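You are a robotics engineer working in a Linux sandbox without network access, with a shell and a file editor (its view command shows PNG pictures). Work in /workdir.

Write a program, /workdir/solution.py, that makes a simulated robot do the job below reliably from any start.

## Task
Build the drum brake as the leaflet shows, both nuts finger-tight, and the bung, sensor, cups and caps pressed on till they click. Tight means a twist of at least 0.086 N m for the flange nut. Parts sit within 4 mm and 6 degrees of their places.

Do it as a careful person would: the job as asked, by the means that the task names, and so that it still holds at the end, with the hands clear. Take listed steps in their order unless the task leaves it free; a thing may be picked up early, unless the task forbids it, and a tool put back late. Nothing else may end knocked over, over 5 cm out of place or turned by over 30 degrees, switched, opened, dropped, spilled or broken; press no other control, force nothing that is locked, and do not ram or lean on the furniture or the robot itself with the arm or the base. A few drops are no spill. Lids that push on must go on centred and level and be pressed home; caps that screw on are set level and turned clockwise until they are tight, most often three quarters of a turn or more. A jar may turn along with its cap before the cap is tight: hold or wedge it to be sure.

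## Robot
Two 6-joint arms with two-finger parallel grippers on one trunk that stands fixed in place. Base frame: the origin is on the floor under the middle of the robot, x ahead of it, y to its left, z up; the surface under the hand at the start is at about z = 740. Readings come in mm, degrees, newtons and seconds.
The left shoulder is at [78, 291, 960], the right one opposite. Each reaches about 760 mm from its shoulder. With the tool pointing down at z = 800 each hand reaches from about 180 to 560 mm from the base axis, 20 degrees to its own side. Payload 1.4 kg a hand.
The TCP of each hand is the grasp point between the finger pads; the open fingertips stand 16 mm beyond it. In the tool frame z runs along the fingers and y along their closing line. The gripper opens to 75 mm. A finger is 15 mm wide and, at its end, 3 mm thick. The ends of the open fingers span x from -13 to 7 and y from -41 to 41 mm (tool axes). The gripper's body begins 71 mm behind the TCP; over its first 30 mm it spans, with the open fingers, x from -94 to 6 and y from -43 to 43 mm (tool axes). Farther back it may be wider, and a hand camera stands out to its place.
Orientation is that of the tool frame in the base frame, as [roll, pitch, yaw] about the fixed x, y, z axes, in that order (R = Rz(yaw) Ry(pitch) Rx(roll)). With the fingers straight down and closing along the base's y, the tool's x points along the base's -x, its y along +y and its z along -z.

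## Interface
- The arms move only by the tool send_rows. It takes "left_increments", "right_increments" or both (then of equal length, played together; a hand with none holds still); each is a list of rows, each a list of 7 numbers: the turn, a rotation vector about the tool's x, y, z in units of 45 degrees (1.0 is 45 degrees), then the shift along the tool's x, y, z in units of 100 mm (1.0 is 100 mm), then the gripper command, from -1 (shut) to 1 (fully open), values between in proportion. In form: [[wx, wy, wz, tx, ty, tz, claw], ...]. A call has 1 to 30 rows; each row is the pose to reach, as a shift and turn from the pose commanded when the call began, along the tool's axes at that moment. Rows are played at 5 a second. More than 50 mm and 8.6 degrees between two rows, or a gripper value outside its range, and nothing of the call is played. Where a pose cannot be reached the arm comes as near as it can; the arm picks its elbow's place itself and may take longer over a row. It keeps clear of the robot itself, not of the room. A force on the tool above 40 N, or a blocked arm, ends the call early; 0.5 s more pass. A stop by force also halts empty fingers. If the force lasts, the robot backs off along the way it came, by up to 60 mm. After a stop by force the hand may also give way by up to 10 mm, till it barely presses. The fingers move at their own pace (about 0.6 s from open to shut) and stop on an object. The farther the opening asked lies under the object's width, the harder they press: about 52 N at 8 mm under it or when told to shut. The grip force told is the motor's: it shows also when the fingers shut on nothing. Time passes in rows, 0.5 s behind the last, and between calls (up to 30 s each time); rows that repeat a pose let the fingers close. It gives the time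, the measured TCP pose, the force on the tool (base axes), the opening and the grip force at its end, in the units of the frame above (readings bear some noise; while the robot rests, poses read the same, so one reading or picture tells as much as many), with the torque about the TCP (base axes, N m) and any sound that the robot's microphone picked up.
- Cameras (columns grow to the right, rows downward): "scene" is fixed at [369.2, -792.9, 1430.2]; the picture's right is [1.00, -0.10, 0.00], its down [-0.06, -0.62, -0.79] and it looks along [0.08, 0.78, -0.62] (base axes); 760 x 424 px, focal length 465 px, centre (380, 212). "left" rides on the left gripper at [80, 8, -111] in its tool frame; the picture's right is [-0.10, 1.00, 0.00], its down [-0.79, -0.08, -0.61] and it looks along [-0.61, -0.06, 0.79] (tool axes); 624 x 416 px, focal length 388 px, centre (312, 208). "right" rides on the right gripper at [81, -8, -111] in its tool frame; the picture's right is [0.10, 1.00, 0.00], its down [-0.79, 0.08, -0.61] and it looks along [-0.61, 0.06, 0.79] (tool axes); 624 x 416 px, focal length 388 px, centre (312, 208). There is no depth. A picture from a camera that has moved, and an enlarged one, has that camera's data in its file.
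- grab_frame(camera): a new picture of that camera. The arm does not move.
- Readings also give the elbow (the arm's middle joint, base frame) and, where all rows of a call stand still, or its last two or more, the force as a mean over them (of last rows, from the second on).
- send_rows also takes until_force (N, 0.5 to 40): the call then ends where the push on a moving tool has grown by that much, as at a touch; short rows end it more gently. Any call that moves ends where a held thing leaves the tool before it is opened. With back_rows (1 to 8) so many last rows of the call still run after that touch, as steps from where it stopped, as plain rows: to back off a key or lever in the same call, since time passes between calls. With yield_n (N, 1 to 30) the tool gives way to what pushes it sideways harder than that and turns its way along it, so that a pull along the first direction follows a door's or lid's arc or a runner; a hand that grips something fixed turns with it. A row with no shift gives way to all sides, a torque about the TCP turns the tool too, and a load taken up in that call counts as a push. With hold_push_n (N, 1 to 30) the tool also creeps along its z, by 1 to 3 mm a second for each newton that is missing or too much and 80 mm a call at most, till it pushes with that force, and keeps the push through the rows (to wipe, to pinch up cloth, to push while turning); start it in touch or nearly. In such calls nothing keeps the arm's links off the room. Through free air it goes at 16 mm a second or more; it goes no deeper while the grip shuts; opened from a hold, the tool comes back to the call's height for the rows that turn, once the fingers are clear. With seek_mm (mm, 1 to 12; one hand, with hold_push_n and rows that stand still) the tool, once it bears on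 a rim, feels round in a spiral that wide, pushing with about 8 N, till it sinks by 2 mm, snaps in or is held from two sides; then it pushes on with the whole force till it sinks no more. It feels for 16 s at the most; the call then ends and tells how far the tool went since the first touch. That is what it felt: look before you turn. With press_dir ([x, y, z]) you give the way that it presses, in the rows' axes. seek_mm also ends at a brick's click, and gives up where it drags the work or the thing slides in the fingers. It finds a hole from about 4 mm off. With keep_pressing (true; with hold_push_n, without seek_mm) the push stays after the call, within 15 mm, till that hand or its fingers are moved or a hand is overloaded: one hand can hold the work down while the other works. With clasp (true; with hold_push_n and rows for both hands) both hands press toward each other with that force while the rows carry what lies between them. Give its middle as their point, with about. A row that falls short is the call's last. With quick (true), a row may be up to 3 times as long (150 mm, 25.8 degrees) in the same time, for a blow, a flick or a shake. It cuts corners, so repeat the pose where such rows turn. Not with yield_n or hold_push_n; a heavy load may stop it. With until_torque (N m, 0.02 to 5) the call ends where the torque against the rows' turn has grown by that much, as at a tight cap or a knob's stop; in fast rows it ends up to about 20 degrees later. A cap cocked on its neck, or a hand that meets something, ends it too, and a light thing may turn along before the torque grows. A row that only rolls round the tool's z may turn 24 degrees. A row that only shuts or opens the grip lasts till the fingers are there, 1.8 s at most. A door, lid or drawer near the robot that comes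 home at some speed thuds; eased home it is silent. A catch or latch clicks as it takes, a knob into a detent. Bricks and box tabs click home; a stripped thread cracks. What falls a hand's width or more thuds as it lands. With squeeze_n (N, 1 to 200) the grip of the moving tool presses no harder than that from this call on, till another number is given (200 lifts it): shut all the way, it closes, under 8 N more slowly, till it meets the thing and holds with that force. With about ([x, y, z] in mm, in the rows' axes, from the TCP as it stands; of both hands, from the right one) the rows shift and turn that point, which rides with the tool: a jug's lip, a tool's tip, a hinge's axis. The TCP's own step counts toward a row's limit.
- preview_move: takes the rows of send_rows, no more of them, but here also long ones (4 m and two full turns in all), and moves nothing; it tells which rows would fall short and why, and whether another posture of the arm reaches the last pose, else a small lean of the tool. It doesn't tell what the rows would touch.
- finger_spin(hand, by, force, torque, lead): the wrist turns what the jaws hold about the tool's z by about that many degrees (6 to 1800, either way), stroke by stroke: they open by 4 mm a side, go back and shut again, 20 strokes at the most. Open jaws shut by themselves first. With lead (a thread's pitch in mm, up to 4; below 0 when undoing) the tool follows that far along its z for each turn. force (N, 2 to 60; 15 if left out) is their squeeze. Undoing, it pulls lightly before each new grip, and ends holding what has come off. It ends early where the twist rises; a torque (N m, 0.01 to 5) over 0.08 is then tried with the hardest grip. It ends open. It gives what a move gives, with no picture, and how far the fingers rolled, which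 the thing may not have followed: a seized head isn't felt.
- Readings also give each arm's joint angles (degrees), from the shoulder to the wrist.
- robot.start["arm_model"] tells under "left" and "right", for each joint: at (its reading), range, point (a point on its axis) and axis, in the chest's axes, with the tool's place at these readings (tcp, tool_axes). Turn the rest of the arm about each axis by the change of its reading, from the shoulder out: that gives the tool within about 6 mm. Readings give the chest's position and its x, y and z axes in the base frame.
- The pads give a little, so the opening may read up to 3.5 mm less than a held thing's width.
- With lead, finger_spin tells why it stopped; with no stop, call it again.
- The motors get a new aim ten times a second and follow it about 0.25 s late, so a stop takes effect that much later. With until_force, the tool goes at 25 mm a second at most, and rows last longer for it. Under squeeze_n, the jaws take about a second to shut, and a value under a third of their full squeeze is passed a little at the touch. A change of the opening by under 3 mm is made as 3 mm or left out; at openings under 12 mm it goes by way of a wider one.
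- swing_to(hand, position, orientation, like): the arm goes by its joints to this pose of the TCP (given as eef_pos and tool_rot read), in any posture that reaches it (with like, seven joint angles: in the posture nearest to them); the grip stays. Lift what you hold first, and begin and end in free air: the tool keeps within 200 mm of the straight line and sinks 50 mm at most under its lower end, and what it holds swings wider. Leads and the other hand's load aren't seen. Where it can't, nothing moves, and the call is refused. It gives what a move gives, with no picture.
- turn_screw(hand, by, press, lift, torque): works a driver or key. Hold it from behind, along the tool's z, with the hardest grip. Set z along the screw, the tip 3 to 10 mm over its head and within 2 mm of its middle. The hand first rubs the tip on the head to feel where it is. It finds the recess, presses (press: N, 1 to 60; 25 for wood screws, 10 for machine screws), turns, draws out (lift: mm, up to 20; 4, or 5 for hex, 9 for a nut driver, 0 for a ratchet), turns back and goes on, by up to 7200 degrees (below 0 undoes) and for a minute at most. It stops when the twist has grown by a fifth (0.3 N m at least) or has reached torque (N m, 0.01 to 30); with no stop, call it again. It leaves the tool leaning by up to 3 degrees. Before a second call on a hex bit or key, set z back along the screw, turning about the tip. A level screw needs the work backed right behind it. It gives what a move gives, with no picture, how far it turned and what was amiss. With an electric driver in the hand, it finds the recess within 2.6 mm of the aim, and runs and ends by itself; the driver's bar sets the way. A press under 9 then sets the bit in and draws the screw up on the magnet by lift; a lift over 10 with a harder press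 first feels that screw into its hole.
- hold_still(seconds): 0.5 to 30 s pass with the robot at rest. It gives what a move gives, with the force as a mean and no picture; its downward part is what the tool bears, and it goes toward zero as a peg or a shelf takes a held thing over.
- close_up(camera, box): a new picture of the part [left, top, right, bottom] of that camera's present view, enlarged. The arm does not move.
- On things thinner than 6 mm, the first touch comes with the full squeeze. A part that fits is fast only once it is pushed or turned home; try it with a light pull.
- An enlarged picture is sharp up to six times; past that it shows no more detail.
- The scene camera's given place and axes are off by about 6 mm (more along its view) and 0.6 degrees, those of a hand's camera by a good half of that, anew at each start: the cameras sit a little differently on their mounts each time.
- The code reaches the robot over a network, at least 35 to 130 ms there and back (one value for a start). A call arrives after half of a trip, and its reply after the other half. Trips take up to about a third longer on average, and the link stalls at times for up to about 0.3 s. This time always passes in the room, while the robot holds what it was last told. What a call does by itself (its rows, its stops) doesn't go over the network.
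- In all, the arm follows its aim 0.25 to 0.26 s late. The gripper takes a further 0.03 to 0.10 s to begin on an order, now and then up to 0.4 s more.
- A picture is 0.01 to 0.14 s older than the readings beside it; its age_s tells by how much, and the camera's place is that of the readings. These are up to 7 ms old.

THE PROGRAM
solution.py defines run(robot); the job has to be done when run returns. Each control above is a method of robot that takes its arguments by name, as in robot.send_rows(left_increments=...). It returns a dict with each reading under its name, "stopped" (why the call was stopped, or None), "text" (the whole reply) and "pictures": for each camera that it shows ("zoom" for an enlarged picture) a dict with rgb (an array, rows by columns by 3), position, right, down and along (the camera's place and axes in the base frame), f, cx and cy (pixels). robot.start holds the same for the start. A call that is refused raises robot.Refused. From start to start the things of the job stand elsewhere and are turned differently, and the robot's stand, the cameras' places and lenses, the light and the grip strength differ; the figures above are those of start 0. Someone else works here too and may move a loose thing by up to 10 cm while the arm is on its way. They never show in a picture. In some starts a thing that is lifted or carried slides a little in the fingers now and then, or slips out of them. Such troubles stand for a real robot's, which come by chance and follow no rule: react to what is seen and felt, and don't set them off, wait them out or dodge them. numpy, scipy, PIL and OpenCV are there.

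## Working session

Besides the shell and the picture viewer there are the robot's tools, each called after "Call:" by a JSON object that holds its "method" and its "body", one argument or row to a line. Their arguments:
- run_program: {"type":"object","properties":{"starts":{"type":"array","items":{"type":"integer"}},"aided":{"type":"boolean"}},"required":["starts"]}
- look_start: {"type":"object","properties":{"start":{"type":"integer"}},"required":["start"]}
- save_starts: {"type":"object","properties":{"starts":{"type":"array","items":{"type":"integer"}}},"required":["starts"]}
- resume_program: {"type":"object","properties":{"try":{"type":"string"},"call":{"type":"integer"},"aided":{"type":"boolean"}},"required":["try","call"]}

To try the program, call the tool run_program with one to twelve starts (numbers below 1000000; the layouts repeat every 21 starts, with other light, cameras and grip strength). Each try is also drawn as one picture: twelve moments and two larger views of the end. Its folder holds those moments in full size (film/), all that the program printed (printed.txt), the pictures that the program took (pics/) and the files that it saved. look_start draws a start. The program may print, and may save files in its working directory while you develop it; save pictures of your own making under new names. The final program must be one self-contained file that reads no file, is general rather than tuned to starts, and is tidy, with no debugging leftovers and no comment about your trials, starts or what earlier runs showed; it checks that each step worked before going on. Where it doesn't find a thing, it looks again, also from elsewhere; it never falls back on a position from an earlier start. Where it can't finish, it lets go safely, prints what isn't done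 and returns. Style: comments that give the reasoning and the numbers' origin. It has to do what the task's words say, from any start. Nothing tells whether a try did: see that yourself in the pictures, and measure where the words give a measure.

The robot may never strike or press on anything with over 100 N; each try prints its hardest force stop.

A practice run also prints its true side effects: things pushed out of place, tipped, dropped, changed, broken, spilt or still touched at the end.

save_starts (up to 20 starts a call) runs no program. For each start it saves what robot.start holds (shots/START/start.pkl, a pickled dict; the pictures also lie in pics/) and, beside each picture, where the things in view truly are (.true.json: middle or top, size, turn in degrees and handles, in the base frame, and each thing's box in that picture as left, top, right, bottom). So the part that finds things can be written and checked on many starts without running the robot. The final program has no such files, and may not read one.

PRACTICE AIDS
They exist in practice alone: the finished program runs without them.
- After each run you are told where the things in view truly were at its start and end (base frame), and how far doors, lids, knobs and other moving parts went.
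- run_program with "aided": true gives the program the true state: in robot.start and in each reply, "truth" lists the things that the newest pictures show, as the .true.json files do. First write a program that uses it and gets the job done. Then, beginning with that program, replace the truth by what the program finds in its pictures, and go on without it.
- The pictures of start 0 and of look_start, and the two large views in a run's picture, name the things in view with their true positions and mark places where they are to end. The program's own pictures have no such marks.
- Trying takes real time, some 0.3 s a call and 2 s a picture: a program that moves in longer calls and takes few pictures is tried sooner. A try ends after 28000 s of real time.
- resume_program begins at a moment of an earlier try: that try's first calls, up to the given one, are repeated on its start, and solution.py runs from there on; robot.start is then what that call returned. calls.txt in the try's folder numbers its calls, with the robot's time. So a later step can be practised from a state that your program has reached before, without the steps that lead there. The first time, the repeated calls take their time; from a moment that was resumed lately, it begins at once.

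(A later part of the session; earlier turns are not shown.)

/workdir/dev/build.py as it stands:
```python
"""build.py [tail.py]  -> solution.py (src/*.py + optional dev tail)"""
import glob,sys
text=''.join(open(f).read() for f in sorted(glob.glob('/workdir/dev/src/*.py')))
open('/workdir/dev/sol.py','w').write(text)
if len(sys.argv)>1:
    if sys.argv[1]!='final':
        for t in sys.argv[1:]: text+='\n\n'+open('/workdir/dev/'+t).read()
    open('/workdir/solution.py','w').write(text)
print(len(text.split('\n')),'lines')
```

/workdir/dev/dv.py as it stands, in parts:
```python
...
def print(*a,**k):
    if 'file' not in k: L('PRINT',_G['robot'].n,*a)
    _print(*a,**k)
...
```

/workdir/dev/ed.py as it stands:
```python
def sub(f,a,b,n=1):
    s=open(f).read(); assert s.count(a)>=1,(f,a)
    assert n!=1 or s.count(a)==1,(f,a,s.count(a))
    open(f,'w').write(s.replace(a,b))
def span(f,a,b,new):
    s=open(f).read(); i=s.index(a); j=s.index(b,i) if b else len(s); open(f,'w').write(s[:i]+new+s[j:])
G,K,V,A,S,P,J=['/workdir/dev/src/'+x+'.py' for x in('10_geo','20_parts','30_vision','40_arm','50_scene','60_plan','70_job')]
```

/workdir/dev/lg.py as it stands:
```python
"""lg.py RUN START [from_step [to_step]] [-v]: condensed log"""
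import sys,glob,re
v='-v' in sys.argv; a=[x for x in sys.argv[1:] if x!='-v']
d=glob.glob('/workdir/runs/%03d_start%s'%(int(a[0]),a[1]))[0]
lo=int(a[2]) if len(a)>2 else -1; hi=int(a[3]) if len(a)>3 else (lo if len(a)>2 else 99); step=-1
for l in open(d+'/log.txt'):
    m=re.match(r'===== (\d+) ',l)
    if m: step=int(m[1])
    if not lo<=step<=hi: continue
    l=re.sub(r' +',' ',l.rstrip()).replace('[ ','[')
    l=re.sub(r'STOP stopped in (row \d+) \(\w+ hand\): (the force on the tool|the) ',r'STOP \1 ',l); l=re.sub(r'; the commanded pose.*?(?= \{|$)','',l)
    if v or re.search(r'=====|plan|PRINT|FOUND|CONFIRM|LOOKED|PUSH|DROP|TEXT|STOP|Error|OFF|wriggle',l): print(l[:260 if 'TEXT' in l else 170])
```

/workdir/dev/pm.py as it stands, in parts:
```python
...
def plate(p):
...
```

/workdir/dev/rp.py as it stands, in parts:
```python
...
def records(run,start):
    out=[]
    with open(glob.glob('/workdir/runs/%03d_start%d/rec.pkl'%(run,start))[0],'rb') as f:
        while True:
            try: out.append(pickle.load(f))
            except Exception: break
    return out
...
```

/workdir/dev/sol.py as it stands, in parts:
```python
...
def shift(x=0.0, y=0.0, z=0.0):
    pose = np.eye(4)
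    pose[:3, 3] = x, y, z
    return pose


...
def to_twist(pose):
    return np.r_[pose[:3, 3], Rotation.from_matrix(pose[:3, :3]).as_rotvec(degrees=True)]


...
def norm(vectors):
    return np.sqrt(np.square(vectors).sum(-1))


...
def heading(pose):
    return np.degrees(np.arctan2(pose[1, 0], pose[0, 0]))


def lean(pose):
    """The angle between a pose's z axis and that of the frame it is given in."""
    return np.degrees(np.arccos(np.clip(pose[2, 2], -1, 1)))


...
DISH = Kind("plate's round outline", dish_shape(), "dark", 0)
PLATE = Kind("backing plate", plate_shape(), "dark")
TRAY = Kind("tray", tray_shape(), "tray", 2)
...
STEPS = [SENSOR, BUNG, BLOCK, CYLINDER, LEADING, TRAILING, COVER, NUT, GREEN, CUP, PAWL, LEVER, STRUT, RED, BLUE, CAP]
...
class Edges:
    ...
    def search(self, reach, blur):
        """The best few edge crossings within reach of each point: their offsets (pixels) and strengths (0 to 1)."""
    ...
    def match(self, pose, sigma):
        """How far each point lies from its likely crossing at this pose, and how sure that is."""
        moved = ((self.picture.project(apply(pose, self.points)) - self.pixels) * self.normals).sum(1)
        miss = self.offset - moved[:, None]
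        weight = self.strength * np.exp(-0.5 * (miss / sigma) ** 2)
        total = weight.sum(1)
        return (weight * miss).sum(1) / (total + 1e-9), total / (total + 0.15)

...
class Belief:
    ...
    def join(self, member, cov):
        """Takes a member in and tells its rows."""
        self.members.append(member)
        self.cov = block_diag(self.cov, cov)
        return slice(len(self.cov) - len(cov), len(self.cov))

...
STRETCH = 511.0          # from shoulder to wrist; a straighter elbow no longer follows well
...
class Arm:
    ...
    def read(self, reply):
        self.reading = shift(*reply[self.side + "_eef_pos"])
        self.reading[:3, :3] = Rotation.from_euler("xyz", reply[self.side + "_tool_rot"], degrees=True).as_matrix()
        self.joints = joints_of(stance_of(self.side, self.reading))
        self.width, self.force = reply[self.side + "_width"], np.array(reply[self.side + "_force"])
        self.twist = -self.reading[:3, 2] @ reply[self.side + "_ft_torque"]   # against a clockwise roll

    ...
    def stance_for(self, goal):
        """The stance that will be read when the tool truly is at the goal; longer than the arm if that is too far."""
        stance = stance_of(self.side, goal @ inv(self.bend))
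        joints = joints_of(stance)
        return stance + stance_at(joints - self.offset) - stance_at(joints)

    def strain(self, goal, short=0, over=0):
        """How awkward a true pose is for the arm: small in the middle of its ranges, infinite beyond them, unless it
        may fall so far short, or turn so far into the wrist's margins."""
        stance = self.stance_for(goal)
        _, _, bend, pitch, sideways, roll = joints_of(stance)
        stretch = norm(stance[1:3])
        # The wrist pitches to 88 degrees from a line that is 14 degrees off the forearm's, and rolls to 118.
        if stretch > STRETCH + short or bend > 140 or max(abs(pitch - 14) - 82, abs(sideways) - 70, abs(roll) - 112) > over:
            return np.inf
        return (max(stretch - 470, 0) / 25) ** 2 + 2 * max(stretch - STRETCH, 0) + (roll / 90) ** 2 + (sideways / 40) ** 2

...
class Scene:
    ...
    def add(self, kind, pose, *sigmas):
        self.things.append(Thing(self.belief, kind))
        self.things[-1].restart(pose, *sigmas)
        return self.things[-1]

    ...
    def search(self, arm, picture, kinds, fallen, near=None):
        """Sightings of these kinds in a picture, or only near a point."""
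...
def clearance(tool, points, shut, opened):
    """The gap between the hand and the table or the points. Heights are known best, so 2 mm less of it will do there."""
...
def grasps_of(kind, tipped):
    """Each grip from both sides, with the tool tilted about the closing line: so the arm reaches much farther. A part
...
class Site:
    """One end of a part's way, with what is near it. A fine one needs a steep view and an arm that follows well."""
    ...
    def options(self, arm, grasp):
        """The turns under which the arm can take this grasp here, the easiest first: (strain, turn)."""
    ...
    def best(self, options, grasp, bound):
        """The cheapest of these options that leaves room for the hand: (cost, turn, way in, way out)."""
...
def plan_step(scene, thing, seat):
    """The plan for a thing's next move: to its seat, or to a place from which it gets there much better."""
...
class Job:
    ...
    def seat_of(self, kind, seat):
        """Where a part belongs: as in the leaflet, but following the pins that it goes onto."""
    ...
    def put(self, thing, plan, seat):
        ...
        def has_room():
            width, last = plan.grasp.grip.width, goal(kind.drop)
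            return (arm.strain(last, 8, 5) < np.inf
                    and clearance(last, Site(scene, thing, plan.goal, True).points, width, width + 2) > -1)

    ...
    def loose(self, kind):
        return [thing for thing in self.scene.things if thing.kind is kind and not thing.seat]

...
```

```bash
cd /workdir/dev; cat > ck.py <<'E'
"""loads a checkpoint with the current sol.py"""
import sys,glob,pickle,sol
from rp import *
sys.modules['solution']=sol
_K={k.name:k for k in STEPS+[TRAY,PLATE,DISH]}
class U(pickle.Unpickler):
    def persistent_load(s,i): return None if i=='R' else getattr(sol,i[1:]) if i[0]=='C' else _K[i[1:]]
def cks(run,start): return sorted(glob.glob('/workdir/runs/%03d_start%d/ck_*.pkl'%(run,start)),key=lambda f:int(f.split('_')[-1][:-4]))
def load(run,start,step):
    for f in cks(run,start):
        job,s=U(open(f,'rb')).load()
        if s==step: return job
ALL=[(k,s) for k in STEPS for s in k.seats]
E
cat > t.py <<'E'
from ck import *
job=load(31,4,10); sc=job.scene; kind,seat=ALL[10]
print(sc.plate.pose[:3,3],heading(sc.plate.pose),[ (a.offset,to_twist(a.bend)) for a in sc.arms])
goal=shift(z=kind.drop)@job.seat_of(kind,seat); th=job.loose(kind)[0]
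site=Site(sc,th,goal,True)
for arm in sc.arms:
  for g in grasps_of(kind,False):
    o=site.options(arm,g); b=site.best(o,g,99) if o else None
    if b and b[1] is not None:
        st=arm.stance_for(goal@b[1]@g.tool); print(arm.side,'tilt %.0f cost %.1f + %.1f stretch %.0f'%(180-lean(g.tool),g.cost,b[0],norm(st[1:3])),st[3:],'gap %.1f'%clearance(goal@b[1]@g.tool,site.points,g.grip.width+2,g.opening))
E
python3 t.py
```

```text
[535.34  47.61 768.23] 1.6170981320792155 [(array([ 1.94,  0.88, -0.44,  1.85, -1.1 ,  3.96]), array([-1.01,  0.06, -3.55, -0.36,  0.  , -0.06])), (array([ 1.19,  0.06,  0.71, -2.73, -0.3 , -1.46]), array([-0.07, -0.01, -7.55, -0.1 , -0.83,  0.02]))]
left tilt 28 cost 0.6 + 9.5 stretch 508 [ 23.75 -17.43 -42.11] gap 1.5
left tilt 32 cost 0.8 + 9.3 stretch 495 [ 26.83 -20.22 -41.81] gap 1.6
left tilt 32 cost 2.8 + 5.0 stretch 492 [ 26.72 -20.33 -42.09] gap 4.5
left tilt 36 cost 1.1 + 8.4 stretch 505 [ 22.25 -29.6  -57.98] gap 5.0
left tilt 36 cost 3.1 + 6.1 stretch 479 [ 29.82 -23.17 -41.63] gap 4.7
left tilt 40 cost 1.3 + 9.6 stretch 496 [ 24.42 -33.21 -57.67] gap 5.3
left tilt 40 cost 3.3 + 8.1 stretch 466 [ 32.99 -26.02 -40.97] gap 4.8
left tilt 44 cost 1.6 + 11.5 stretch 487 [ 26.68 -36.83 -57.14] gap 5.3
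left tilt 44 cost 3.6 + 10.5 stretch 454 [ 36.25 -28.87 -40.09] gap 5.0
left tilt 48 cost 1.9 + 15.5 stretch 444 [ 39.8  -31.5  -38.64] gap 2.4
left tilt 48 cost 3.9 + 13.3 stretch 441 [ 39.63 -31.69 -38.95] gap 4.3
left tilt 52 cost 2.2 + 18.2 stretch 432 [ 43.36 -34.26 -37.21] gap 2.6
left tilt 52 cost 4.2 + 17.0 stretch 430 [ 43.18 -34.48 -37.52] gap 3.3
left tilt 50 cost 2.0 + 16.9 stretch 438 [ 41.56 -32.88 -37.96] gap 2.4
left tilt 50 cost 4.0 + 15.5 stretch 436 [ 41.38 -33.09 -38.27] gap 3.3
left tilt 54 cost 2.4 + 20.2 stretch 427 [ 45.22 -35.62 -36.38] gap 2.4
left tilt 54 cost 4.4 + 20.1 stretch 424 [ 45.03 -35.85 -36.69] gap 2.4
right tilt 4 cost 0.0 + 7.6 stretch 509 [  -0.32    4.76 -110.77] gap 1.8
right tilt 20 cost 0.3 + 5.9 stretch 510 [11.02 14.39 48.22] gap 2.3
right tilt 24 cost 0.5 + 4.7 stretch 511 [ 8.39 21.05 64.29] gap 5.7
right tilt 28 cost 0.6 + 5.0 stretch 504 [ 9.89 24.84 64.75] gap 5.6
right tilt 32 cost 0.8 + 5.9 stretch 497 [11.32 28.67 65.13] gap 5.4
right tilt 32 cost 2.8 + 8.1 stretch 496 [11.1  28.76 65.57] gap 2.3
right tilt 36 cost 1.1 + 7.2 stretch 491 [12.7  32.54 65.41] gap 5.3
right tilt 36 cost 3.1 + 9.9 stretch 489 [12.45 32.64 65.87] gap 2.1
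right tilt 40 cost 1.3 + 9.0 stretch 484 [14.05 36.45 65.57] gap 4.9
right tilt 40 cost 3.3 + 12.6 stretch 483 [13.76 36.56 66.07] gap 1.8
right tilt 44 cost 1.6 + 11.4 stretch 478 [15.4  40.38 65.6 ] gap 4.3
right tilt 48 cost 1.9 + 14.5 stretch 472 [16.79 44.32 65.46] gap 3.7
right tilt 52 cost 2.2 + 18.5 stretch 466 [18.27 48.28 65.1 ] gap 2.9
right tilt 56 cost 2.6 + 23.6 stretch 461 [19.9  52.23 64.47] gap 2.1
right tilt 50 cost 2.0 + 16.4 stretch 469 [17.51 46.3  65.31] gap 3.3
right tilt 54 cost 2.4 + 20.9 stretch 464 [19.06 50.25 64.83] gap 2.5
```

```bash
cd /workdir/dev; cat p5.py; ls /tmp/d7_* | head -30; cat d7.py
```

```text
# plan all parts on the detected layouts
from d1 import *
K={k.name:k for k in STEPS+[TRAY]}
for s in map(int,sys.argv[1:]):
    ch,P=pickle.load(open('/tmp/d7_%d.pkl'%s,'rb'))
    class Rb: start=dec(records(11,s)[0][2])
    sc=Scene(Rb); sc.plate=sc.add(PLATE,P,*[1]*6)
    for n,p,a in ch: sc.add(K[n],p,*[1]*6)
    t0=time.time(); line=''
    for k in STEPS:
        for seat in k.seats:
            ts=[t for t in sc.things if t.kind is k and t.seat is None]
            if not ts: line+=' |'+k.name[:5]+' missing'; continue
            goal=P@shift(*seat)@shift(z=k.drop)
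            t1=time.time()
            p,t=min(((plan_step(sc,t,goal),t) for t in ts),key=lambda x:x[0].cost if x[0] else 99)
            line+=' |'+k.name.split()[-1 if 'spring ' in k.name or 'cap' in k.name else 0][:5]
            if p and p.goal is not goal:
                line+=' %s%d>'%(p.arm.side[0],round(180-lean(p.grasp.tool))); t.pose=p.goal; p=plan_step(sc,t,goal)
            if p:
                b=stance_of(p.arm.side,goal@p.last@p.grasp.tool)
                line+=' %s%d c%.1f'%(p.arm.side[0],round(180-lean(p.grasp.tool)),p.cost)+('!' if p.goal is not goal else '')
            else: line+=' NONE(%d,%d,%d)'%(*t.pose[:2,3],heading(t.pose))
            if time.time()-t1>5: line+=' [%ds]'%(time.time()-t1)
            t.pose=P@shift(*seat); t.seat=seat
    print(s,'%.0fs'%(time.time()-t0),line,flush=True)
/tmp/d7_0.pkl
/tmp/d7_1.pkl
/tmp/d7_10.pkl
/tmp/d7_2.pkl
/tmp/d7_3.pkl
/tmp/d7_4.pkl
/tmp/d7_5.pkl
/tmp/d7_6.pkl
/tmp/d7_7.pkl
/tmp/d7_8.pkl
/tmp/d7_9.pkl
from d1 import *
W=[(k,0,'tray' if k.in_tray else 'table') for k in STEPS+[TRAY]]+[(SENSOR,90,'table')]
for s in map(int,sys.argv[1:]):
    R=records(11,s); T=truth(R); C=[]; i=0; t0=time.time()
    for sc,arm,n,pic in walk(R):
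        if n!='grab_frame':
            if (i-1)%10 in(3,4,5,6,7): C+=sc.search(arm,pic,[w for w in W if w[0].size<22])
            continue
        if sc.plate is None: sc.find_plate(arm,pic)
        sc.measure(arm,pic,sc.plate); i+=1
        if (i-1)%10 not in(3,4,5,6,7): continue
        C+=sc.search(arm,pic,[w for w in W if w[0].size>=22])
    cnt={k:max(len(k.seats),1) for k in STEPS+[TRAY]}
    ch=choose(C,cnt); more=choose(C,{k:v+1 for k,v in cnt.items()}); line=''
    def tag(x):
        d=[norm(x.middle[:2]-t[1][:2]) for t in T if t[0] is x.kind]
        return '' if d and min(d)<25 else '?' if len(d)<cnt[x.kind] else '!'
    for k in cnt: line+=' |'+k.name[:5]+' '+' '.join('%d%s%s'%(100*x.score,tag(x),'L'*int(lean(x.place)>45)) for x in ch if x.kind is k)+''.join('(%d)'%(100*x.score) for x in more if x.kind is k and not any(x is y for y in ch))+' MISSING'*int(sum(x.kind is k for x in ch)<cnt[k])
    print(s,'%.0fs'%(time.time()-t0),line,flush=True)
    pickle.dump(([(x.kind.name,x.place,x.score) for x in ch],sc.plate.pose),open('/tmp/d7_%d.pkl'%s,'wb'))
```

```bash
cd /workdir/dev; cat > p6.py <<'E'
# plan all parts from a run's first checkpoint
from ck import *
for a in sys.argv[1:]:
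    run,s=map(int,a.split(':')); job=load(run,s,0); sc=job.scene; P=sc.plate.pose
    t0=time.time(); line=''
    for k,seat in ALL:
        ts=job.loose(k)
        if not ts: line+=' |'+k.name[:5]+' missing'; continue
        goal=P@shift(*seat)@shift(z=k.drop)
        p,t=min(((plan_step(sc,t,goal),t) for t in ts),key=lambda x:x[0].cost if x[0] else 99)
        line+=' |'+k.name.split()[-1 if 'spring ' in k.name or 'cap' in k.name else 0][:3]
        st=lambda p,x:norm(p.arm.stance_for(x@p.grasp.tool)[1:3])
        if p and p.goal is not goal:
            line+=' %s%d>'%(p.arm.side[0],round(180-lean(p.grasp.tool)))+('(%d)'%st(p,p.start@p.first))*int(st(p,p.start@p.first)>503); t.pose=p.goal; p=plan_step(sc,t,goal)
        if p:
            line+=' %s%d c%.0f'%(p.arm.side[0],round(180-lean(p.grasp.tool)),p.cost)+('!' if p.goal is not goal else '')+('(%d)'%st(p,p.start@p.first))*int(st(p,p.start@p.first)>503)+('[%d]'%st(p,goal@p.last))*int(st(p,goal@p.last)>499)
        else: line+=' NONE(%d,%d,%d)'%(*t.pose[:2,3],heading(t.pose))
        t.pose=P@shift(*seat); t.seat=seat
    print(s,'%.0fs'%(time.time()-t0),line,flush=True)
E
python3 p6.py 31:4 31:10 31:17 31:2; python3 - <<'E'
from ed import *
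sub(A,"return (max(stretch - 470, 0) / 25) ** 2 + 2 * max(stretch - STRETCH, 0) + (roll / 90) ** 2 + (sideways / 40) ** 2",
"return np.square([max(stretch - 470, 0) / 25, max(stretch - 498, 0) / 6, roll / 90, sideways / 40]).sum()")
sub(J,"arm.strain(last, 8, 5)","arm.strain(last, 4, 5)")
E
python3 build.py;  python3 p6.py 31:4 31:10 31:17 31:2
```

```text
4 39s  |sen l12 c0 |bun l16 c1 |anc l4 c1 |whe l23 c4 |lea l32> l12 c1 |tra r20 c3 |cov l4 c3 |fla l16 c1 |fla l16 c1 |hol r0> l16 c1 |hol r24 c5[510] |cup r0> l16 c1 |cup r20 c3 |paw l24> l20 c1 |han l32> r28 c4 |str l20 c2 |red r24> l28 c6 |blu r40> l12 c2 |cap l24 c5[505] |cap l32 c6[500]
10 37s  |sen l40> l12 c0 |bun l16 c1 |anc l0 c1 |whe l23 c3 |lea l12 c1 |tra r16 c1 |cov l8 c2 |fla l4 c1 |fla l8 c1 |hol r0> l12 c1 |hol r20 c3[502] |cup r0> l12 c1 |cup r12 c2 |paw l28> l20 c1 |han l40> r24 c3 |str l20 c2 |red r28> l28 c6 |blu r20 c4 |cap l24 c4 |cap r0> l32 c6
17 36s  |sen NONE(412,85,169) |bun l20 c1 |anc l8 c1 |whe l23 c4[503] |lea l12 c1 |tra r16 c1 |cov l8 c2 |fla l8 c1 |fla l12 c1 |hol r0> l16 c2 |hol r20 c3[499] |cup r0> l4 c2 |cup r12 c2 |paw l24 c2 |han l28> r24 c3 |str l14 c2 |red r40> l28 c8[508] |blu r20 c3 |cap l28 c6[505] |cap r28 c7
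2 39s  |sen l32> l12 c0 |bun l16 c1 |anc l4 c1 |whe l23 c3 |lea l12 c1 |tra r16 c3 |cov l8 c2 |fla l4 c1 |fla l8 c1 |hol l20 c2 |hol r24 c5[506] |cup r0> l16 c1 |cup r16 c3 |paw l36> l20 c1 |han l44> r28 c4 |str l20 c2 |red r44>(505) l28 c6 |blu r20 c4 |cap l24 c4[500] |cap l32 c6
2008 lines
4 38s  |sen l12 c0 |bun l16 c1 |anc l4 c1 |whe l23 c4 |lea l32> l12 c1 |tra r20 c3 |cov l4 c3 |fla l16 c1 |fla l16 c1 |hol r0> l16 c1 |hol r24 c5 |cup r0> l16 c1 |cup r20 c3 |paw l24> l20 c1 |han l32> r28 c4 |str l20 c2 |red r24> l28 c6 |blu r40> l12 c2 |cap l28 c5 |cap l32 c7[500]
10 36s  |sen l40> l12 c0 |bun l16 c1 |anc l0 c1 |whe l23 c3 |lea l12 c1 |tra r16 c1 |cov l8 c2 |fla l4 c1 |fla l8 c1 |hol r0> l12 c1 |hol r24 c3 |cup r0> l12 c1 |cup r12 c2 |paw l28> l20 c1 |han l40> r24 c3 |str l20 c2 |red r28> l28 c6 |blu r20 c4 |cap l24 c4 |cap r0> l32 c6
17 34s  |sen NONE(412,85,169) |bun l20 c1 |anc l8 c1 |whe l23 c5[503] |lea l12 c1 |tra r16 c1 |cov l8 c2 |fla l8 c1 |fla l12 c1 |hol r0> l16 c2 |hol r20 c3[499] |cup r0> l4 c2 |cup r12 c2 |paw l24 c2 |han l28> r24 c3 |str l14 c2 |red r40> l32 c8 |blu r20 c3 |cap l24 c6 |cap r28 c7
2 40s  |sen l32> l12 c0 |bun l16 c1 |anc l4 c1 |whe l23 c3 |lea l12 c1 |tra r16 c3 |cov l8 c2 |fla l4 c1 |fla l8 c1 |hol l20 c2 |hol r24 c5 |cup r0> l16 c1 |cup r16 c3 |paw l36> l20 c1 |han l44> r28 c4 |str l20 c2 |red r48> l28 c6 |blu r20 c4 |cap l24 c4[500] |cap l32 c6
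```

```bash
cd /workdir/dev; for s in 1 2; do echo "--- $s"; python3 lg.py 31 $s 3 3 -v | cut -c1-150 | tail -42; done; for r in "31 3" "31 4" "31 10" "31 17" "30 0" "30 5" "30 9" "30 6" "30 7" "30 8" "30 11" "30 12"; do echo "$r: $(python3 lg.py $r 3 3 | grep -E 'plan|=====  *T' | tail -2 | cut -c1-110 | tr '\n' ' ')"; done
```

```text
--- 1
 see wheel cyli q0.75 moved [-0.3 1.0 -0.7 0.1 -0.2 -0.3]
143 travel l by [204.1 -194.3 16.8] miss [-5.6 3.1 -6.7] 1.8 f[4.3 -1.7 -2.6] w25.2
 see backing pl q0.76 moved [3.0 0.0 2.0 -0.4 -0.5 0.1]
 see wheel cyli q0.75
 OFF [-9.1 3.8 12.6 1.9 1.5 -0.5]
145 glide l by [8.2 -2.6 -2.7] miss [1.9 -1.7 3.8] 0.3 f[-4.9 1.5 -2.7] w25.2
 see backing pl q0.68 moved [1.3 -0.4 0.0 -0.2 -0.4 0.0]
 see wheel cyli q0.71
 OFF [0.8 -1.5 13.4 0.1 0.3 0.0]
147 wriggle l by [-0.9 1.5 -12.4] miss [0.0 -0.6 2.0] 0.2 f[-1.0 0.7 -0.2] w25.2
 see backing pl q0.63 moved [-0.4 -0.6 -0.8 -0.1 -0.0 -0.1]
 see wheel cyli q0.73
 OFF [0.5 0.0 3.8 0.1 0.3 0.2]
149 glide l by [-0.5 -0.0 -1.8] miss [0.3 -1.4 1.3] 0.7 f[2.7 1.1 4.5] w25.2 {'until_force': 12}
150 wriggle l by [-0.5 1.7 -5.3] miss [0.2 -1.7 4.5] 1.0 f[0.8 1.0 6.4] w25.2
 see backing pl q0.62 moved [-1.0 -1.5 -1.3 -0.1 0.1 -0.2]
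 see wheel cyli q0.72
 OFF [1.2 -0.6 3.9 -1.5 0.1 -0.0]
152 wriggle l by [-1.2 -0.3 -5.9] miss [1.8 0.5 4.4] 0.7 f[-5.5 3.9 9.0] w25.2
 see backing pl q0.64 moved [0.4 0.7 -1.3 -0.0 -0.0 0.1]
 see wheel cyli q0.71
 OFF [1.6 -0.4 3.7 -0.1 -0.5 -0.5]
154 wriggle l by [-1.4 0.3 -5.7] miss [0.5 0.3 1.4] 0.5 f[-7.1 6.6 14.1] w25.2
 see backing pl q0.63 moved [-1.1 0.6 -3.5 0.1 0.3 0.1]
 see wheel cyli q0.72
 OFF [1.9 -0.4 3.3 -0.1 -0.8 -0.2]
156 wriggle l by [-1.4 0.3 -5.3] miss [0.8 -2.0 3.9] 0.7 f[-3.3 6.5 18.9] w25.2
 see backing pl q0.62 moved [-1.2 -1.3 -1.5 -0.1 0.1 -0.2]
 see wheel cyli q0.72
 OFF [2.1 -0.7 3.6 -0.4 -0.2 -0.3]
158 send l [602.8 48.0 805.4] r109 tw-0.11 f[-6.1 3.6 3.8] w25.2
159 send l [602.9 47.9 806.5] r109 tw-0.04 f[-5.4 3.6 1.5] w25.2
 see backing pl q0.65 moved [-0.1 1.0 1.0 -0.0 0.1 0.1]
 see wheel cyli q0.71
 OFF [1.8 -0.5 4.0 0.8 0.0 0.2]
161 send l [602.9 46.8 806.5] r109 tw-0.00 f[-0.3 0.7 -0.1] w46.1
162 glide l by [0.0 0.0 45.0] miss [0.2 -0.5 -6.9] 0.6 f[-1.6 0.3 -0.8] w46.1
 see backing pl q0.62 moved [0.9 0.1 1.1 -0.1 -0.2 0.0]
 see wheel cyli q0.79 moved [-0.7 0.7 1.1 -0.1 -5.3 -0.3]
 OFF [1.2 0.2 1.0 0.7 -5.2 -0.1]
===== True [array([1.2, 0.2, 1.0, 0.7, -5.2, -0.1])]
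#### ckpt call 163 step 4 t 260.0 cpu 57 rss 283
--- 2
 see wheel cyli q0.80 moved [-0.2 -1.2 -0.4 0.7 -0.3 -0.2]
156 travel l by [268.1 -182.6 13.1] miss [-6.4 3.1 -4.6] 1.7 f[1.2 -0.8 -1.8] w25.0
 see backing pl q0.76 moved [2.1 1.4 0.6 -0.3 -0.2 0.1]
 see wheel cyli q0.74
 OFF [-9.1 2.4 16.6 1.5 1.2 -0.2]
158 glide l by [8.4 -1.4 -6.7] miss [2.7 1.1 -1.5] 0.6 f[-5.5 1.0 -2.4] w25.0
 see backing pl q0.59
 see wheel cyli q0.75
 OFF [2.8 2.0 8.5 0.7 0.3 0.2]
160 wriggle l by [-2.9 -1.7 -7.5] miss [1.6 -0.5 1.3] 0.4 f[-5.7 2.0 -0.5] w25.0
 see backing pl q0.59 moved [-0.7 -0.2 -1.0 -0.0 0.1 -0.1]
 see wheel cyli q0.75
 OFF [2.2 -0.5 3.5 -0.4 0.1 -0.1]
162 glide l by [-2.2 0.5 -1.5] miss [1.6 -1.1 1.8] 0.6 f[2.8 0.0 3.3] w25.0 {'until_force': 12}
163 wriggle l by [-1.7 0.9 -5.8] miss [1.1 -0.6 4.0] 0.8 f[-0.3 1.7 6.9] w25.0
 see backing pl q0.58 moved [-0.9 -0.3 -1.5 -0.0 0.1 -0.1]
 see wheel cyli q0.75
 OFF [2.2 -0.6 3.7 -0.6 -0.6 -0.1]
165 wriggle l by [-1.9 0.2 -5.7] miss [1.6 -0.7 4.6] 0.6 f[-3.8 3.8 8.9] w25.0
 see backing pl q0.59 moved [-0.5 -0.2 -0.9 -0.0 0.1 -0.1]
 see wheel cyli q0.75
 OFF [2.3 -0.7 3.6 -0.5 -0.3 -0.2]
167 wriggle l by [-2.1 0.4 -5.6] miss [0.7 -0.2 1.5] 0.8 f[-2.4 4.8 13.0] w25.0
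 see backing pl q0.57 moved [-1.7 0.1 -2.6 0.1 0.4 -0.0]
 see wheel cyli q0.74
 OFF [2.6 -0.7 2.7 -0.7 -0.8 -0.2]
169 wriggle l by [-2.1 0.2 -4.6] miss [1.7 -0.2 3.1] 0.9 f[-3.0 4.8 14.1] w25.0
 see backing pl q0.58 moved [-0.6 0.3 -1.0 0.0 0.2 -0.0]
 see wheel cyli q0.75
 OFF [2.6 -0.8 2.3 -0.5 -0.9 -0.2]
171 send l [598.0 45.7 804.2] r107 tw-0.10 f[-0.7 2.9 4.0] w25.0
172 send l [597.9 45.7 804.7] r107 tw-0.12 f[-0.1 2.1 2.1] w25.0
 see backing pl q0.59
 see wheel cyli q0.75
 OFF [2.4 -0.6 3.9 -0.0 -1.0 0.0]
174 send l [592.9 47.1 803.4] r107 tw-0.03 f[-3.4 0.5 0.8] w46.1
175 glide l by [0.0 0.0 45.0] miss [-0.1 -0.1 -5.0] 0.9 f[-1.5 0.4 -2.3] w46.1
 see backing pl q0.62 moved [1.1 0.4 0.9 -0.1 -0.2 0.0]
 see wheel cyli q0.77 moved [-2.2 0.8 1.8 0.1 -3.9 -1.1]
 OFF [0.2 0.2 1.9 0.1 -4.8 -1.0]
===== True [array([0.2, 0.2, 1.9, 0.1, -4.8, -1.0])]
#### ckpt call 176 step 4 t 289.8 cpu 63 rss 284
31 3: plan wheel cylinder [337.3 248.4 740.0] 168 0 left cost 5.7 lean 27 w26 in 0 out 0 (array([7.9, -25.6, -99.7]) 
31 4: plan wheel cylinder [383.6 202.4 740.0] 164 0 left cost 3.5 lean 23 w26 in 0 out 0 (array([5.3, -22.6, 71.8]), ===== True [array([0.7, -0.2, -0.5, 0.4, -0.8, -0.1])] 
31 10: plan wheel cylinder [349.3 229.4 740.0] 27 0 left cost 2.8 lean 23 w26 in 0 out 0 (array([-22.8, 4.6, -42.6]), ===== True [array([0.0, -0.4, -0.8, 0.4, -0.1, 0.2])] 
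31 17: plan wheel cylinder [365.5 192.5 740.0] 159 0 left cost 4.5 lean 23 w26 in 0 out 0 (array([3.8, -22.9, 67.9]), ===== True [array([0.3, 0.3, -0.5, 0.5, -0.5, 0.2])] 
30 0: plan wheel cylinder [466.5 297.0 740.0] 175 0 left cost 5.2 lean 23 w26 in 0 out 0 (array([4.5, -22.8, 69.5]), ===== True [array([3.2, -2.4, 6.4, -0.7, 7.7, 0.8])] 
30 5: plan wheel cylinder [387.6 197.4 740.0] 158 0 left cost 3.7 lean 23 w26 in 0 out 0 (array([3.2, -23.0, 66.4]), ===== True [array([-0.0, -0.2, -0.4, 0.4, 0.0, 0.1])] 
30 9: plan wheel cylinder [376.6 200.6 740.0] 170 0 left cost 4.7 lean 23 w26 in 0 out 0 (array([-18.4, 14.4, -68.6] ===== True [array([-0.0, -0.3, -0.6, 0.4, -1.0, -0.2])] 
30 6: 
30 7: 
30 8: 
30 11: 
30 12: 
```

```bash
cd /workdir/dev; cat > st.py <<'E'
"""st.py RUN..: final offsets by kind"""
import sys,glob,re,collections,numpy as np
np.set_printoptions(suppress=True,precision=1,linewidth=200,floatmode='fixed')
D=collections.defaultdict(list)
for run in sys.argv[1:]:
  for d in sorted(glob.glob('/workdir/runs/%03d_start*'%int(run))):
    name=None
    try: lines=open(d+'/log.txt').read().split('\n')
    except: continue
    for l in lines:
        m=re.match(r'===== (\d+) (.*)',l)
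        if m: name=m[2]
        m=re.match(r'===== True \[array\(\[(.*?)\]\)',l)
        if m: D[name].append((d.split('/')[-1],np.array(eval(m[1]))))
for k,v in D.items():
    a=np.array([x[1] for x in v]); lean=np.hypot(a[:,3],a[:,4]); ok=np.abs(a[:,5])<60
    print('%-17s n%d'%(k,len(v)),'xy',np.sort(np.hypot(a[:,0],a[:,1]))[-3:],'z',np.sort(a[:,2])[[0,-3,-2,-1]],'lean',np.sort(lean)[-4:])
E
python3 st.py 30 31; grep -n -i "seek" *.py | head
```

```text
sensor            n10 xy [0.7 0.7 0.7] z [0.1 0.2 0.4 0.4] lean [1.3 1.3 1.3 1.7]
bung              n9 xy [0.1 0.3 0.5] z [-0.3  0.0 -0.0  0.4] lean [1.9 2.0 2.3 3.6]
anchor block      n9 xy [0.5 0.6 0.6] z [0.5 0.7 0.9 0.9] lean [0.2 0.3 0.3 0.6]
wheel cylinder    n8 xy [0.7 1.2 4.0] z [-0.8  1.0  1.9  6.4] lean [1.1 4.8 5.2 7.7]
leading shoe      n8 xy [0.7 0.8 0.8] z [0.4 0.6 0.6 0.6] lean [0.1 0.2 0.2 0.3]
trailing shoe     n8 xy [0.8 0.9 1.1] z [0.3 0.5 0.6 0.6] lean [0.1 0.1 0.2 0.2]
cover plate       n8 xy [0.8 0.8 0.9] z [-0.0  0.8  0.8  0.9] lean [1.0 1.1 1.1 1.2]
flange nut        n16 xy [0.4 0.5 0.7] z [0.1 0.9 1.0 1.1] lean [1.3 1.3 1.4 1.6]
hold-down spring  n15 xy [2.3 2.8 3.5] z [-1.8 -0.1 -0.0  0.1] lean [ 5.0  5.9  6.9 17.0]
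spring cup        n13 xy [0.7 0.8 1.1] z [-1.1  0.3  0.3  0.4] lean [0.5 0.9 1.2 1.7]
pawl              n6 xy [0.9 0.9 0.9] z [0.7 0.9 0.9 0.9] lean [0.6 0.6 0.7 0.8]
handbrake lever   n6 xy [0.7 0.7 0.8] z [0.9 1.4 1.4 1.6] lean [1.3 1.3 1.4 1.6]
strut             n6 xy [2.0 2.2 2.2] z [-0.8 -0.3 -0.2 -0.2] lean [0.6 0.6 0.9 1.6]
red spring        n6 xy [1.2 1.3 1.7] z [-0.2  0.6  0.6  1.4] lean [1.4 1.5 1.5 1.8]
blue spring       n6 xy [1.5 1.8 1.9] z [0.4 0.6 0.6 0.7] lean [0.5 0.8 1.2 2.2]
pivot cap         n12 xy [1.6 2.1 2.4] z [-0.5  0.3  0.3  0.7] lean [1.1 1.2 1.4 3.5]
```

```bash
cd /workdir/dev; cat > /workdir/solution.py <<'E'
import numpy as np
from scipy.spatial.transform import Rotation
def run(robot):
    r=robot.start
    def show(r): print(r['time_s'],r['left_eef_pos'],r['left_tool_rot'],r['left_force'],r.get('stopped'),[l for l in r['text'].split('\n') if not l.startswith(('left_','right_','chest','time'))])
    show(r)
    R=Rotation.from_euler('xyz',r['left_tool_rot'],degrees=True).as_matrix()
    down=R.T@[0,0,-1]
    r=robot.send_rows(left_increments=[[0,0,0,0,0,0,-1]]*3,hold_push_n=8,seek_mm=5,press_dir=[float(x) for x in down]); show(r)
    r=robot.send_rows(left_increments=[[0,0,0,0,0,0,-1]]*3); show(r)
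    r=robot.send_rows(left_increments=[[0,0,0,0,0,0,0.2]]*2); show(r)
    r=robot.send_rows(left_increments=[[0,0,0,*map(float,-down*k*.15),0.2] for k in (1,2,3,3)]); show(r)
E
sed -n 148,151p /workdir/runs/031_start1/calls.txt | cut -c1-150
```

```text
148 244.7 s close_up
149 246.0 s send_rows
150 247.8 s send_rows
151 247.8 s close_up
```

Call:
{"method": "resume_program", "body": {
  "try": "031_start1",
  "call": 149
}}

```text
start 1: the program ran to its end; ended at 266 s after 4 calls; force stops 0; side effects: none; picture: runs/033_start1/film.png
truly, at the start (base frame, mm): wheel cylinder middle [398.0, 240.0, 757.0], turned -89.0 degrees; anchor block middle [471.0, 382.0, 749.0], turned -110.0 degrees; anchor cover plate middle [540.0, 403.0, 754.0], turned -92.0 degrees; leading brake shoe middle [524.0, 176.0, 756.0], turned -84.0 degrees; green hold-down spring middle [559.0, -255.0, 747.0], turned -66.0 degrees; trailing brake shoe middle [510.0, -89.0, 756.0], turned -107.0 degrees; green hold-down spring middle [615.0, -249.0, 747.0], turned -63.0 degrees; handbrake lever middle [689.0, 399.0, 760.0], turned -2.0 degrees; adjuster pawl middle [655.0, 402.0, 760.0], turned -2.0 degrees; adjuster strut middle [592.0, 401.0, 757.0], turned -92.0 degrees; red return spring middle [757.0, -275.0, 746.0], turned -87.0 degrees; blue return spring middle [689.0, -283.0, 746.0], turned -99.0 degrees; spring cup middle [443.0, -276.0, 744.0], turned -62.0 degrees; teal pivot cap middle [465.0, -218.0, 745.0], turned -80.0 degrees; flange nut middle [344.0, 105.0, 746.0], turned -68.0 degrees; spring cup middle [545.0, -330.0, 744.0], turned -73.0 degrees
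truly, at the end (base frame, mm): wheel cylinder middle [607.0, 40.0, 785.0], turned 90.0 degrees; anchor block middle [457.0, 40.0, 777.0], turned 90.0 degrees; anchor cover plate middle [540.0, 403.0, 754.0], turned -92.0 degrees; leading brake shoe middle [524.0, 176.0, 756.0], turned -84.0 degrees; green hold-down spring middle [559.0, -255.0, 747.0], turned -66.0 degrees; trailing brake shoe middle [510.0, -89.0, 756.0], turned -107.0 degrees; green hold-down spring middle [615.0, -249.0, 747.0], turned -63.0 degrees; handbrake lever middle [689.0, 399.0, 760.0], turned -2.0 degrees; adjuster pawl middle [655.0, 402.0, 760.0], turned -2.0 degrees; adjuster strut middle [592.0, 401.0, 757.0], turned -92.0 degrees; red return spring middle [757.0, -275.0, 746.0], turned -87.0 degrees; blue return spring middle [689.0, -283.0, 746.0], turned -99.0 degrees; spring cup middle [443.0, -276.0, 744.0], turned -62.0 degrees; teal pivot cap middle [465.0, -218.0, 745.0], turned -80.0 degrees; flange nut middle [344.0, 105.0, 746.0], turned -68.0 degrees; spring cup middle [545.0, -330.0, 744.0], turned -73.0 degrees
246.0 [604.7, 35.2, 809.4] [-164.9, -17.6, -94.2] [2.9, 0.6, 4.5] None ["left joints allow a turn about the tool's z of: [20.0, 0.0]"]
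262.8 [599.1, 35.2, 807.3] [-160.4, -17.7, -97.3] [0.4, 2.9, 4.1] None ["left joints allow a turn about the tool's z of: [60.0, -10.0]", 'the left tool went since the first touch: [-3.4, 0.3, -1.3]']
263.9 [599.1, 35.2, 807.3] [-160.4, -17.7, -97.3] [-0.7, 1.8, 3.0] None ["left joints allow a turn about the tool's z of: [60.0, -10.0]"]
265.1 [590.0, 33.5, 802.9] [-162.7, -17.9, -97.0] [-0.3, 1.1, 0.6] None ["left joints allow a turn about the tool's z of: [60.0, -10.0]"]
266.4 [584.7, 34.8, 841.4] [-164.1, -17.9, -96.7] [-0.8, 0.1, 0.2] None ["left joints allow a turn about the tool's z of: [40.0, -10.0]"]
```

```bash
cd /workdir/dev; cat > st2.py <<'E'
"""st2.py RUN..: puts with many wriggles"""
import sys,glob,re
for run in sys.argv[1:]:
  for d in sorted(glob.glob('/workdir/runs/%03d_start*'%int(run))):
    try: text=open(d+'/log.txt').read()
    except: continue
    for blk in re.split(r'\n(?====== \d)',text)[1:]:
        L=blk.split('\n'); w=[i for i,l in enumerate(L) if 'wriggle' in l]
        if len(w)>3:
            out=[]
            for i in w:
                o=next((l for l in L[i:i+8] if 'OFF' in l),None); f=re.search(r'f\[(.*?)\]',L[i])[1].split()[2]
                if o: v=re.search(r'\[(.*)\]',o)[1].split(); out.append('%s,%s,%s/f%s'%(*v[:3],f))
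            print(d.split('/')[-1],L[0][6:],' | '.join(out))
E
python3 st2.py 30 31
```

```text
030_start0 7 flange nut 1.4,-0.3,11.2/f1.1 | 2.5,-0.5,5.6/f2.7 | 2.7,-0.5,5.5/f3.1 | 2.6,-0.5,5.6/f6.2 | 2.8,-0.5,5.7/f3.1
030_start5 4 leading shoe -0.4,2.0,26.5/f7.5 | 0.4,-0.0,24.7/f-1.8 | 2.1,-0.1,26.8/f0.0 | -0.7,-0.1,22.0/f-2.2 | 0.7,-0.8,1.3/f5.8
030_start5 7 flange nut 1.0,-0.7,9.5/f0.2 | 1.6,-0.3,6.6/f3.1 | 1.8,-0.4,6.2/f5.1 | 1.9,-0.5,6.1/f4.7 | 2.1,-0.6,5.8/f7.4
030_start5 8 flange nut 0.9,-2.0,9.7/f-0.8 | 1.0,-2.0,5.8/f1.4 | 1.2,-2.2,5.6/f1.9 | 1.3,-2.5,5.4/f1.5 | 1.2,-2.5,5.4/f1.0
030_start5 16 red spring 2.6,-3.9,10.8/f0.1 | -0.8,0.3,4.0/f0.6 | 1.1,-1.3,1.0/f0.3 | 0.9,-1.1,0.8/f2.7
030_start9 3 wheel cylinder 1.6,-0.7,4.2/f0.9 | 1.7,-0.8,4.4/f-1.6 | -0.4,-0.2,0.4/f-2.5 | -0.4,-0.4,-0.3/f-2.3
030_start9 7 flange nut 1.1,0.4,8.8/f0.5 | 1.9,-0.2,6.2/f6.0 | 2.1,-0.4,6.0/f5.7 | 2.2,-0.3,5.8/f5.9 | 2.3,-0.5,5.8/f5.7
031_start1 3 wheel cylinder 0.5,0.0,3.8/f-0.2 | 1.2,-0.6,3.9/f6.4 | 1.6,-0.4,3.7/f9.0 | 1.9,-0.4,3.3/f14.1 | 2.1,-0.7,3.6/f18.9
031_start1 8 flange nut 0.3,-2.0,10.0/f0.9 | 1.0,-2.0,5.7/f-1.9 | 1.1,-2.1,5.8/f2.8 | 1.2,-2.2,5.4/f2.2 | 1.3,-2.4,5.3/f2.0
031_start17 3 wheel cylinder 2.1,-0.4,4.1/f-0.3 | 3.4,-0.7,4.3/f2.0 | -0.6,-0.1,-0.3/f-2.5 | -0.2,0.3,-0.5/f-0.7
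031_start17 8 flange nut 0.6,-0.9,9.8/f-0.2 | 1.0,-1.8,6.3/f-1.4 | 1.2,-1.9,6.1/f-0.4 | 1.3,-2.0,6.1/f2.4 | 1.0,-1.8,5.8/f4.5
031_start17 10 hold-down spring 1.6,0.7,16.0/f-0.4 | 2.2,0.4,2.6/f-0.9 | -2.0,-0.2,-0.3/f-0.1 | -0.1,0.3,3.9/f-0.1
031_start2 3 wheel cylinder 2.2,-0.5,3.5/f-0.5 | 2.2,-0.6,3.7/f6.9 | 2.3,-0.7,3.6/f8.9 | 2.6,-0.7,2.7/f13.0 | 2.6,-0.8,2.3/f14.1
031_start4 10 hold-down spring -3.7,-1.4,23.0/f6.1 | -6.2,-8.1,16.5/f1.6 | -5.7,-5.4,14.8/f22.5 | -11.3,-8.0,18.9/f-1.4 | -5.5,-4.4,14.4/f15.7 | -5.9,-5.7,13.7/f26.0 | 3.8,3.4,16.5/f-0.1 | -2.3,-0.6,-1.7/f3.1 | -2.4,0.2,-1.7/f4.5 | -2.0,0.4,-1.7/f5.0 | -0.1,-0.3,-1.4/f6.9
```

```bash
cd /workdir/dev; cat > t.py <<'E'
from rp import *
import re
seen=set()
for s in (4,10):
  for n,k,r in records(31,s):
    if r.get('stopped'):
        key=re.sub(r'[\d.-]+','#',r['stopped'])
        if key not in seen: seen.add(key); print(r['stopped'])
E
python3 t.py
```

```text
stopped in row 4 (left hand): the force on the tool changed by as much as was asked; the commanded pose now lies on the row's line, as far along as the tool got
stopped in row 3 (left hand): the torque grew by the amount asked; the commanded pose is now the measured one
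stopped in row 4 (right hand): the force on the tool changed by as much as was asked; the commanded pose now lies on the row's line, as far along as the tool got
stopped in row 5 (right hand): the force on the tool passed its limit at 46 N (the readings are from after the stop); the commanded pose is now the measured one
```

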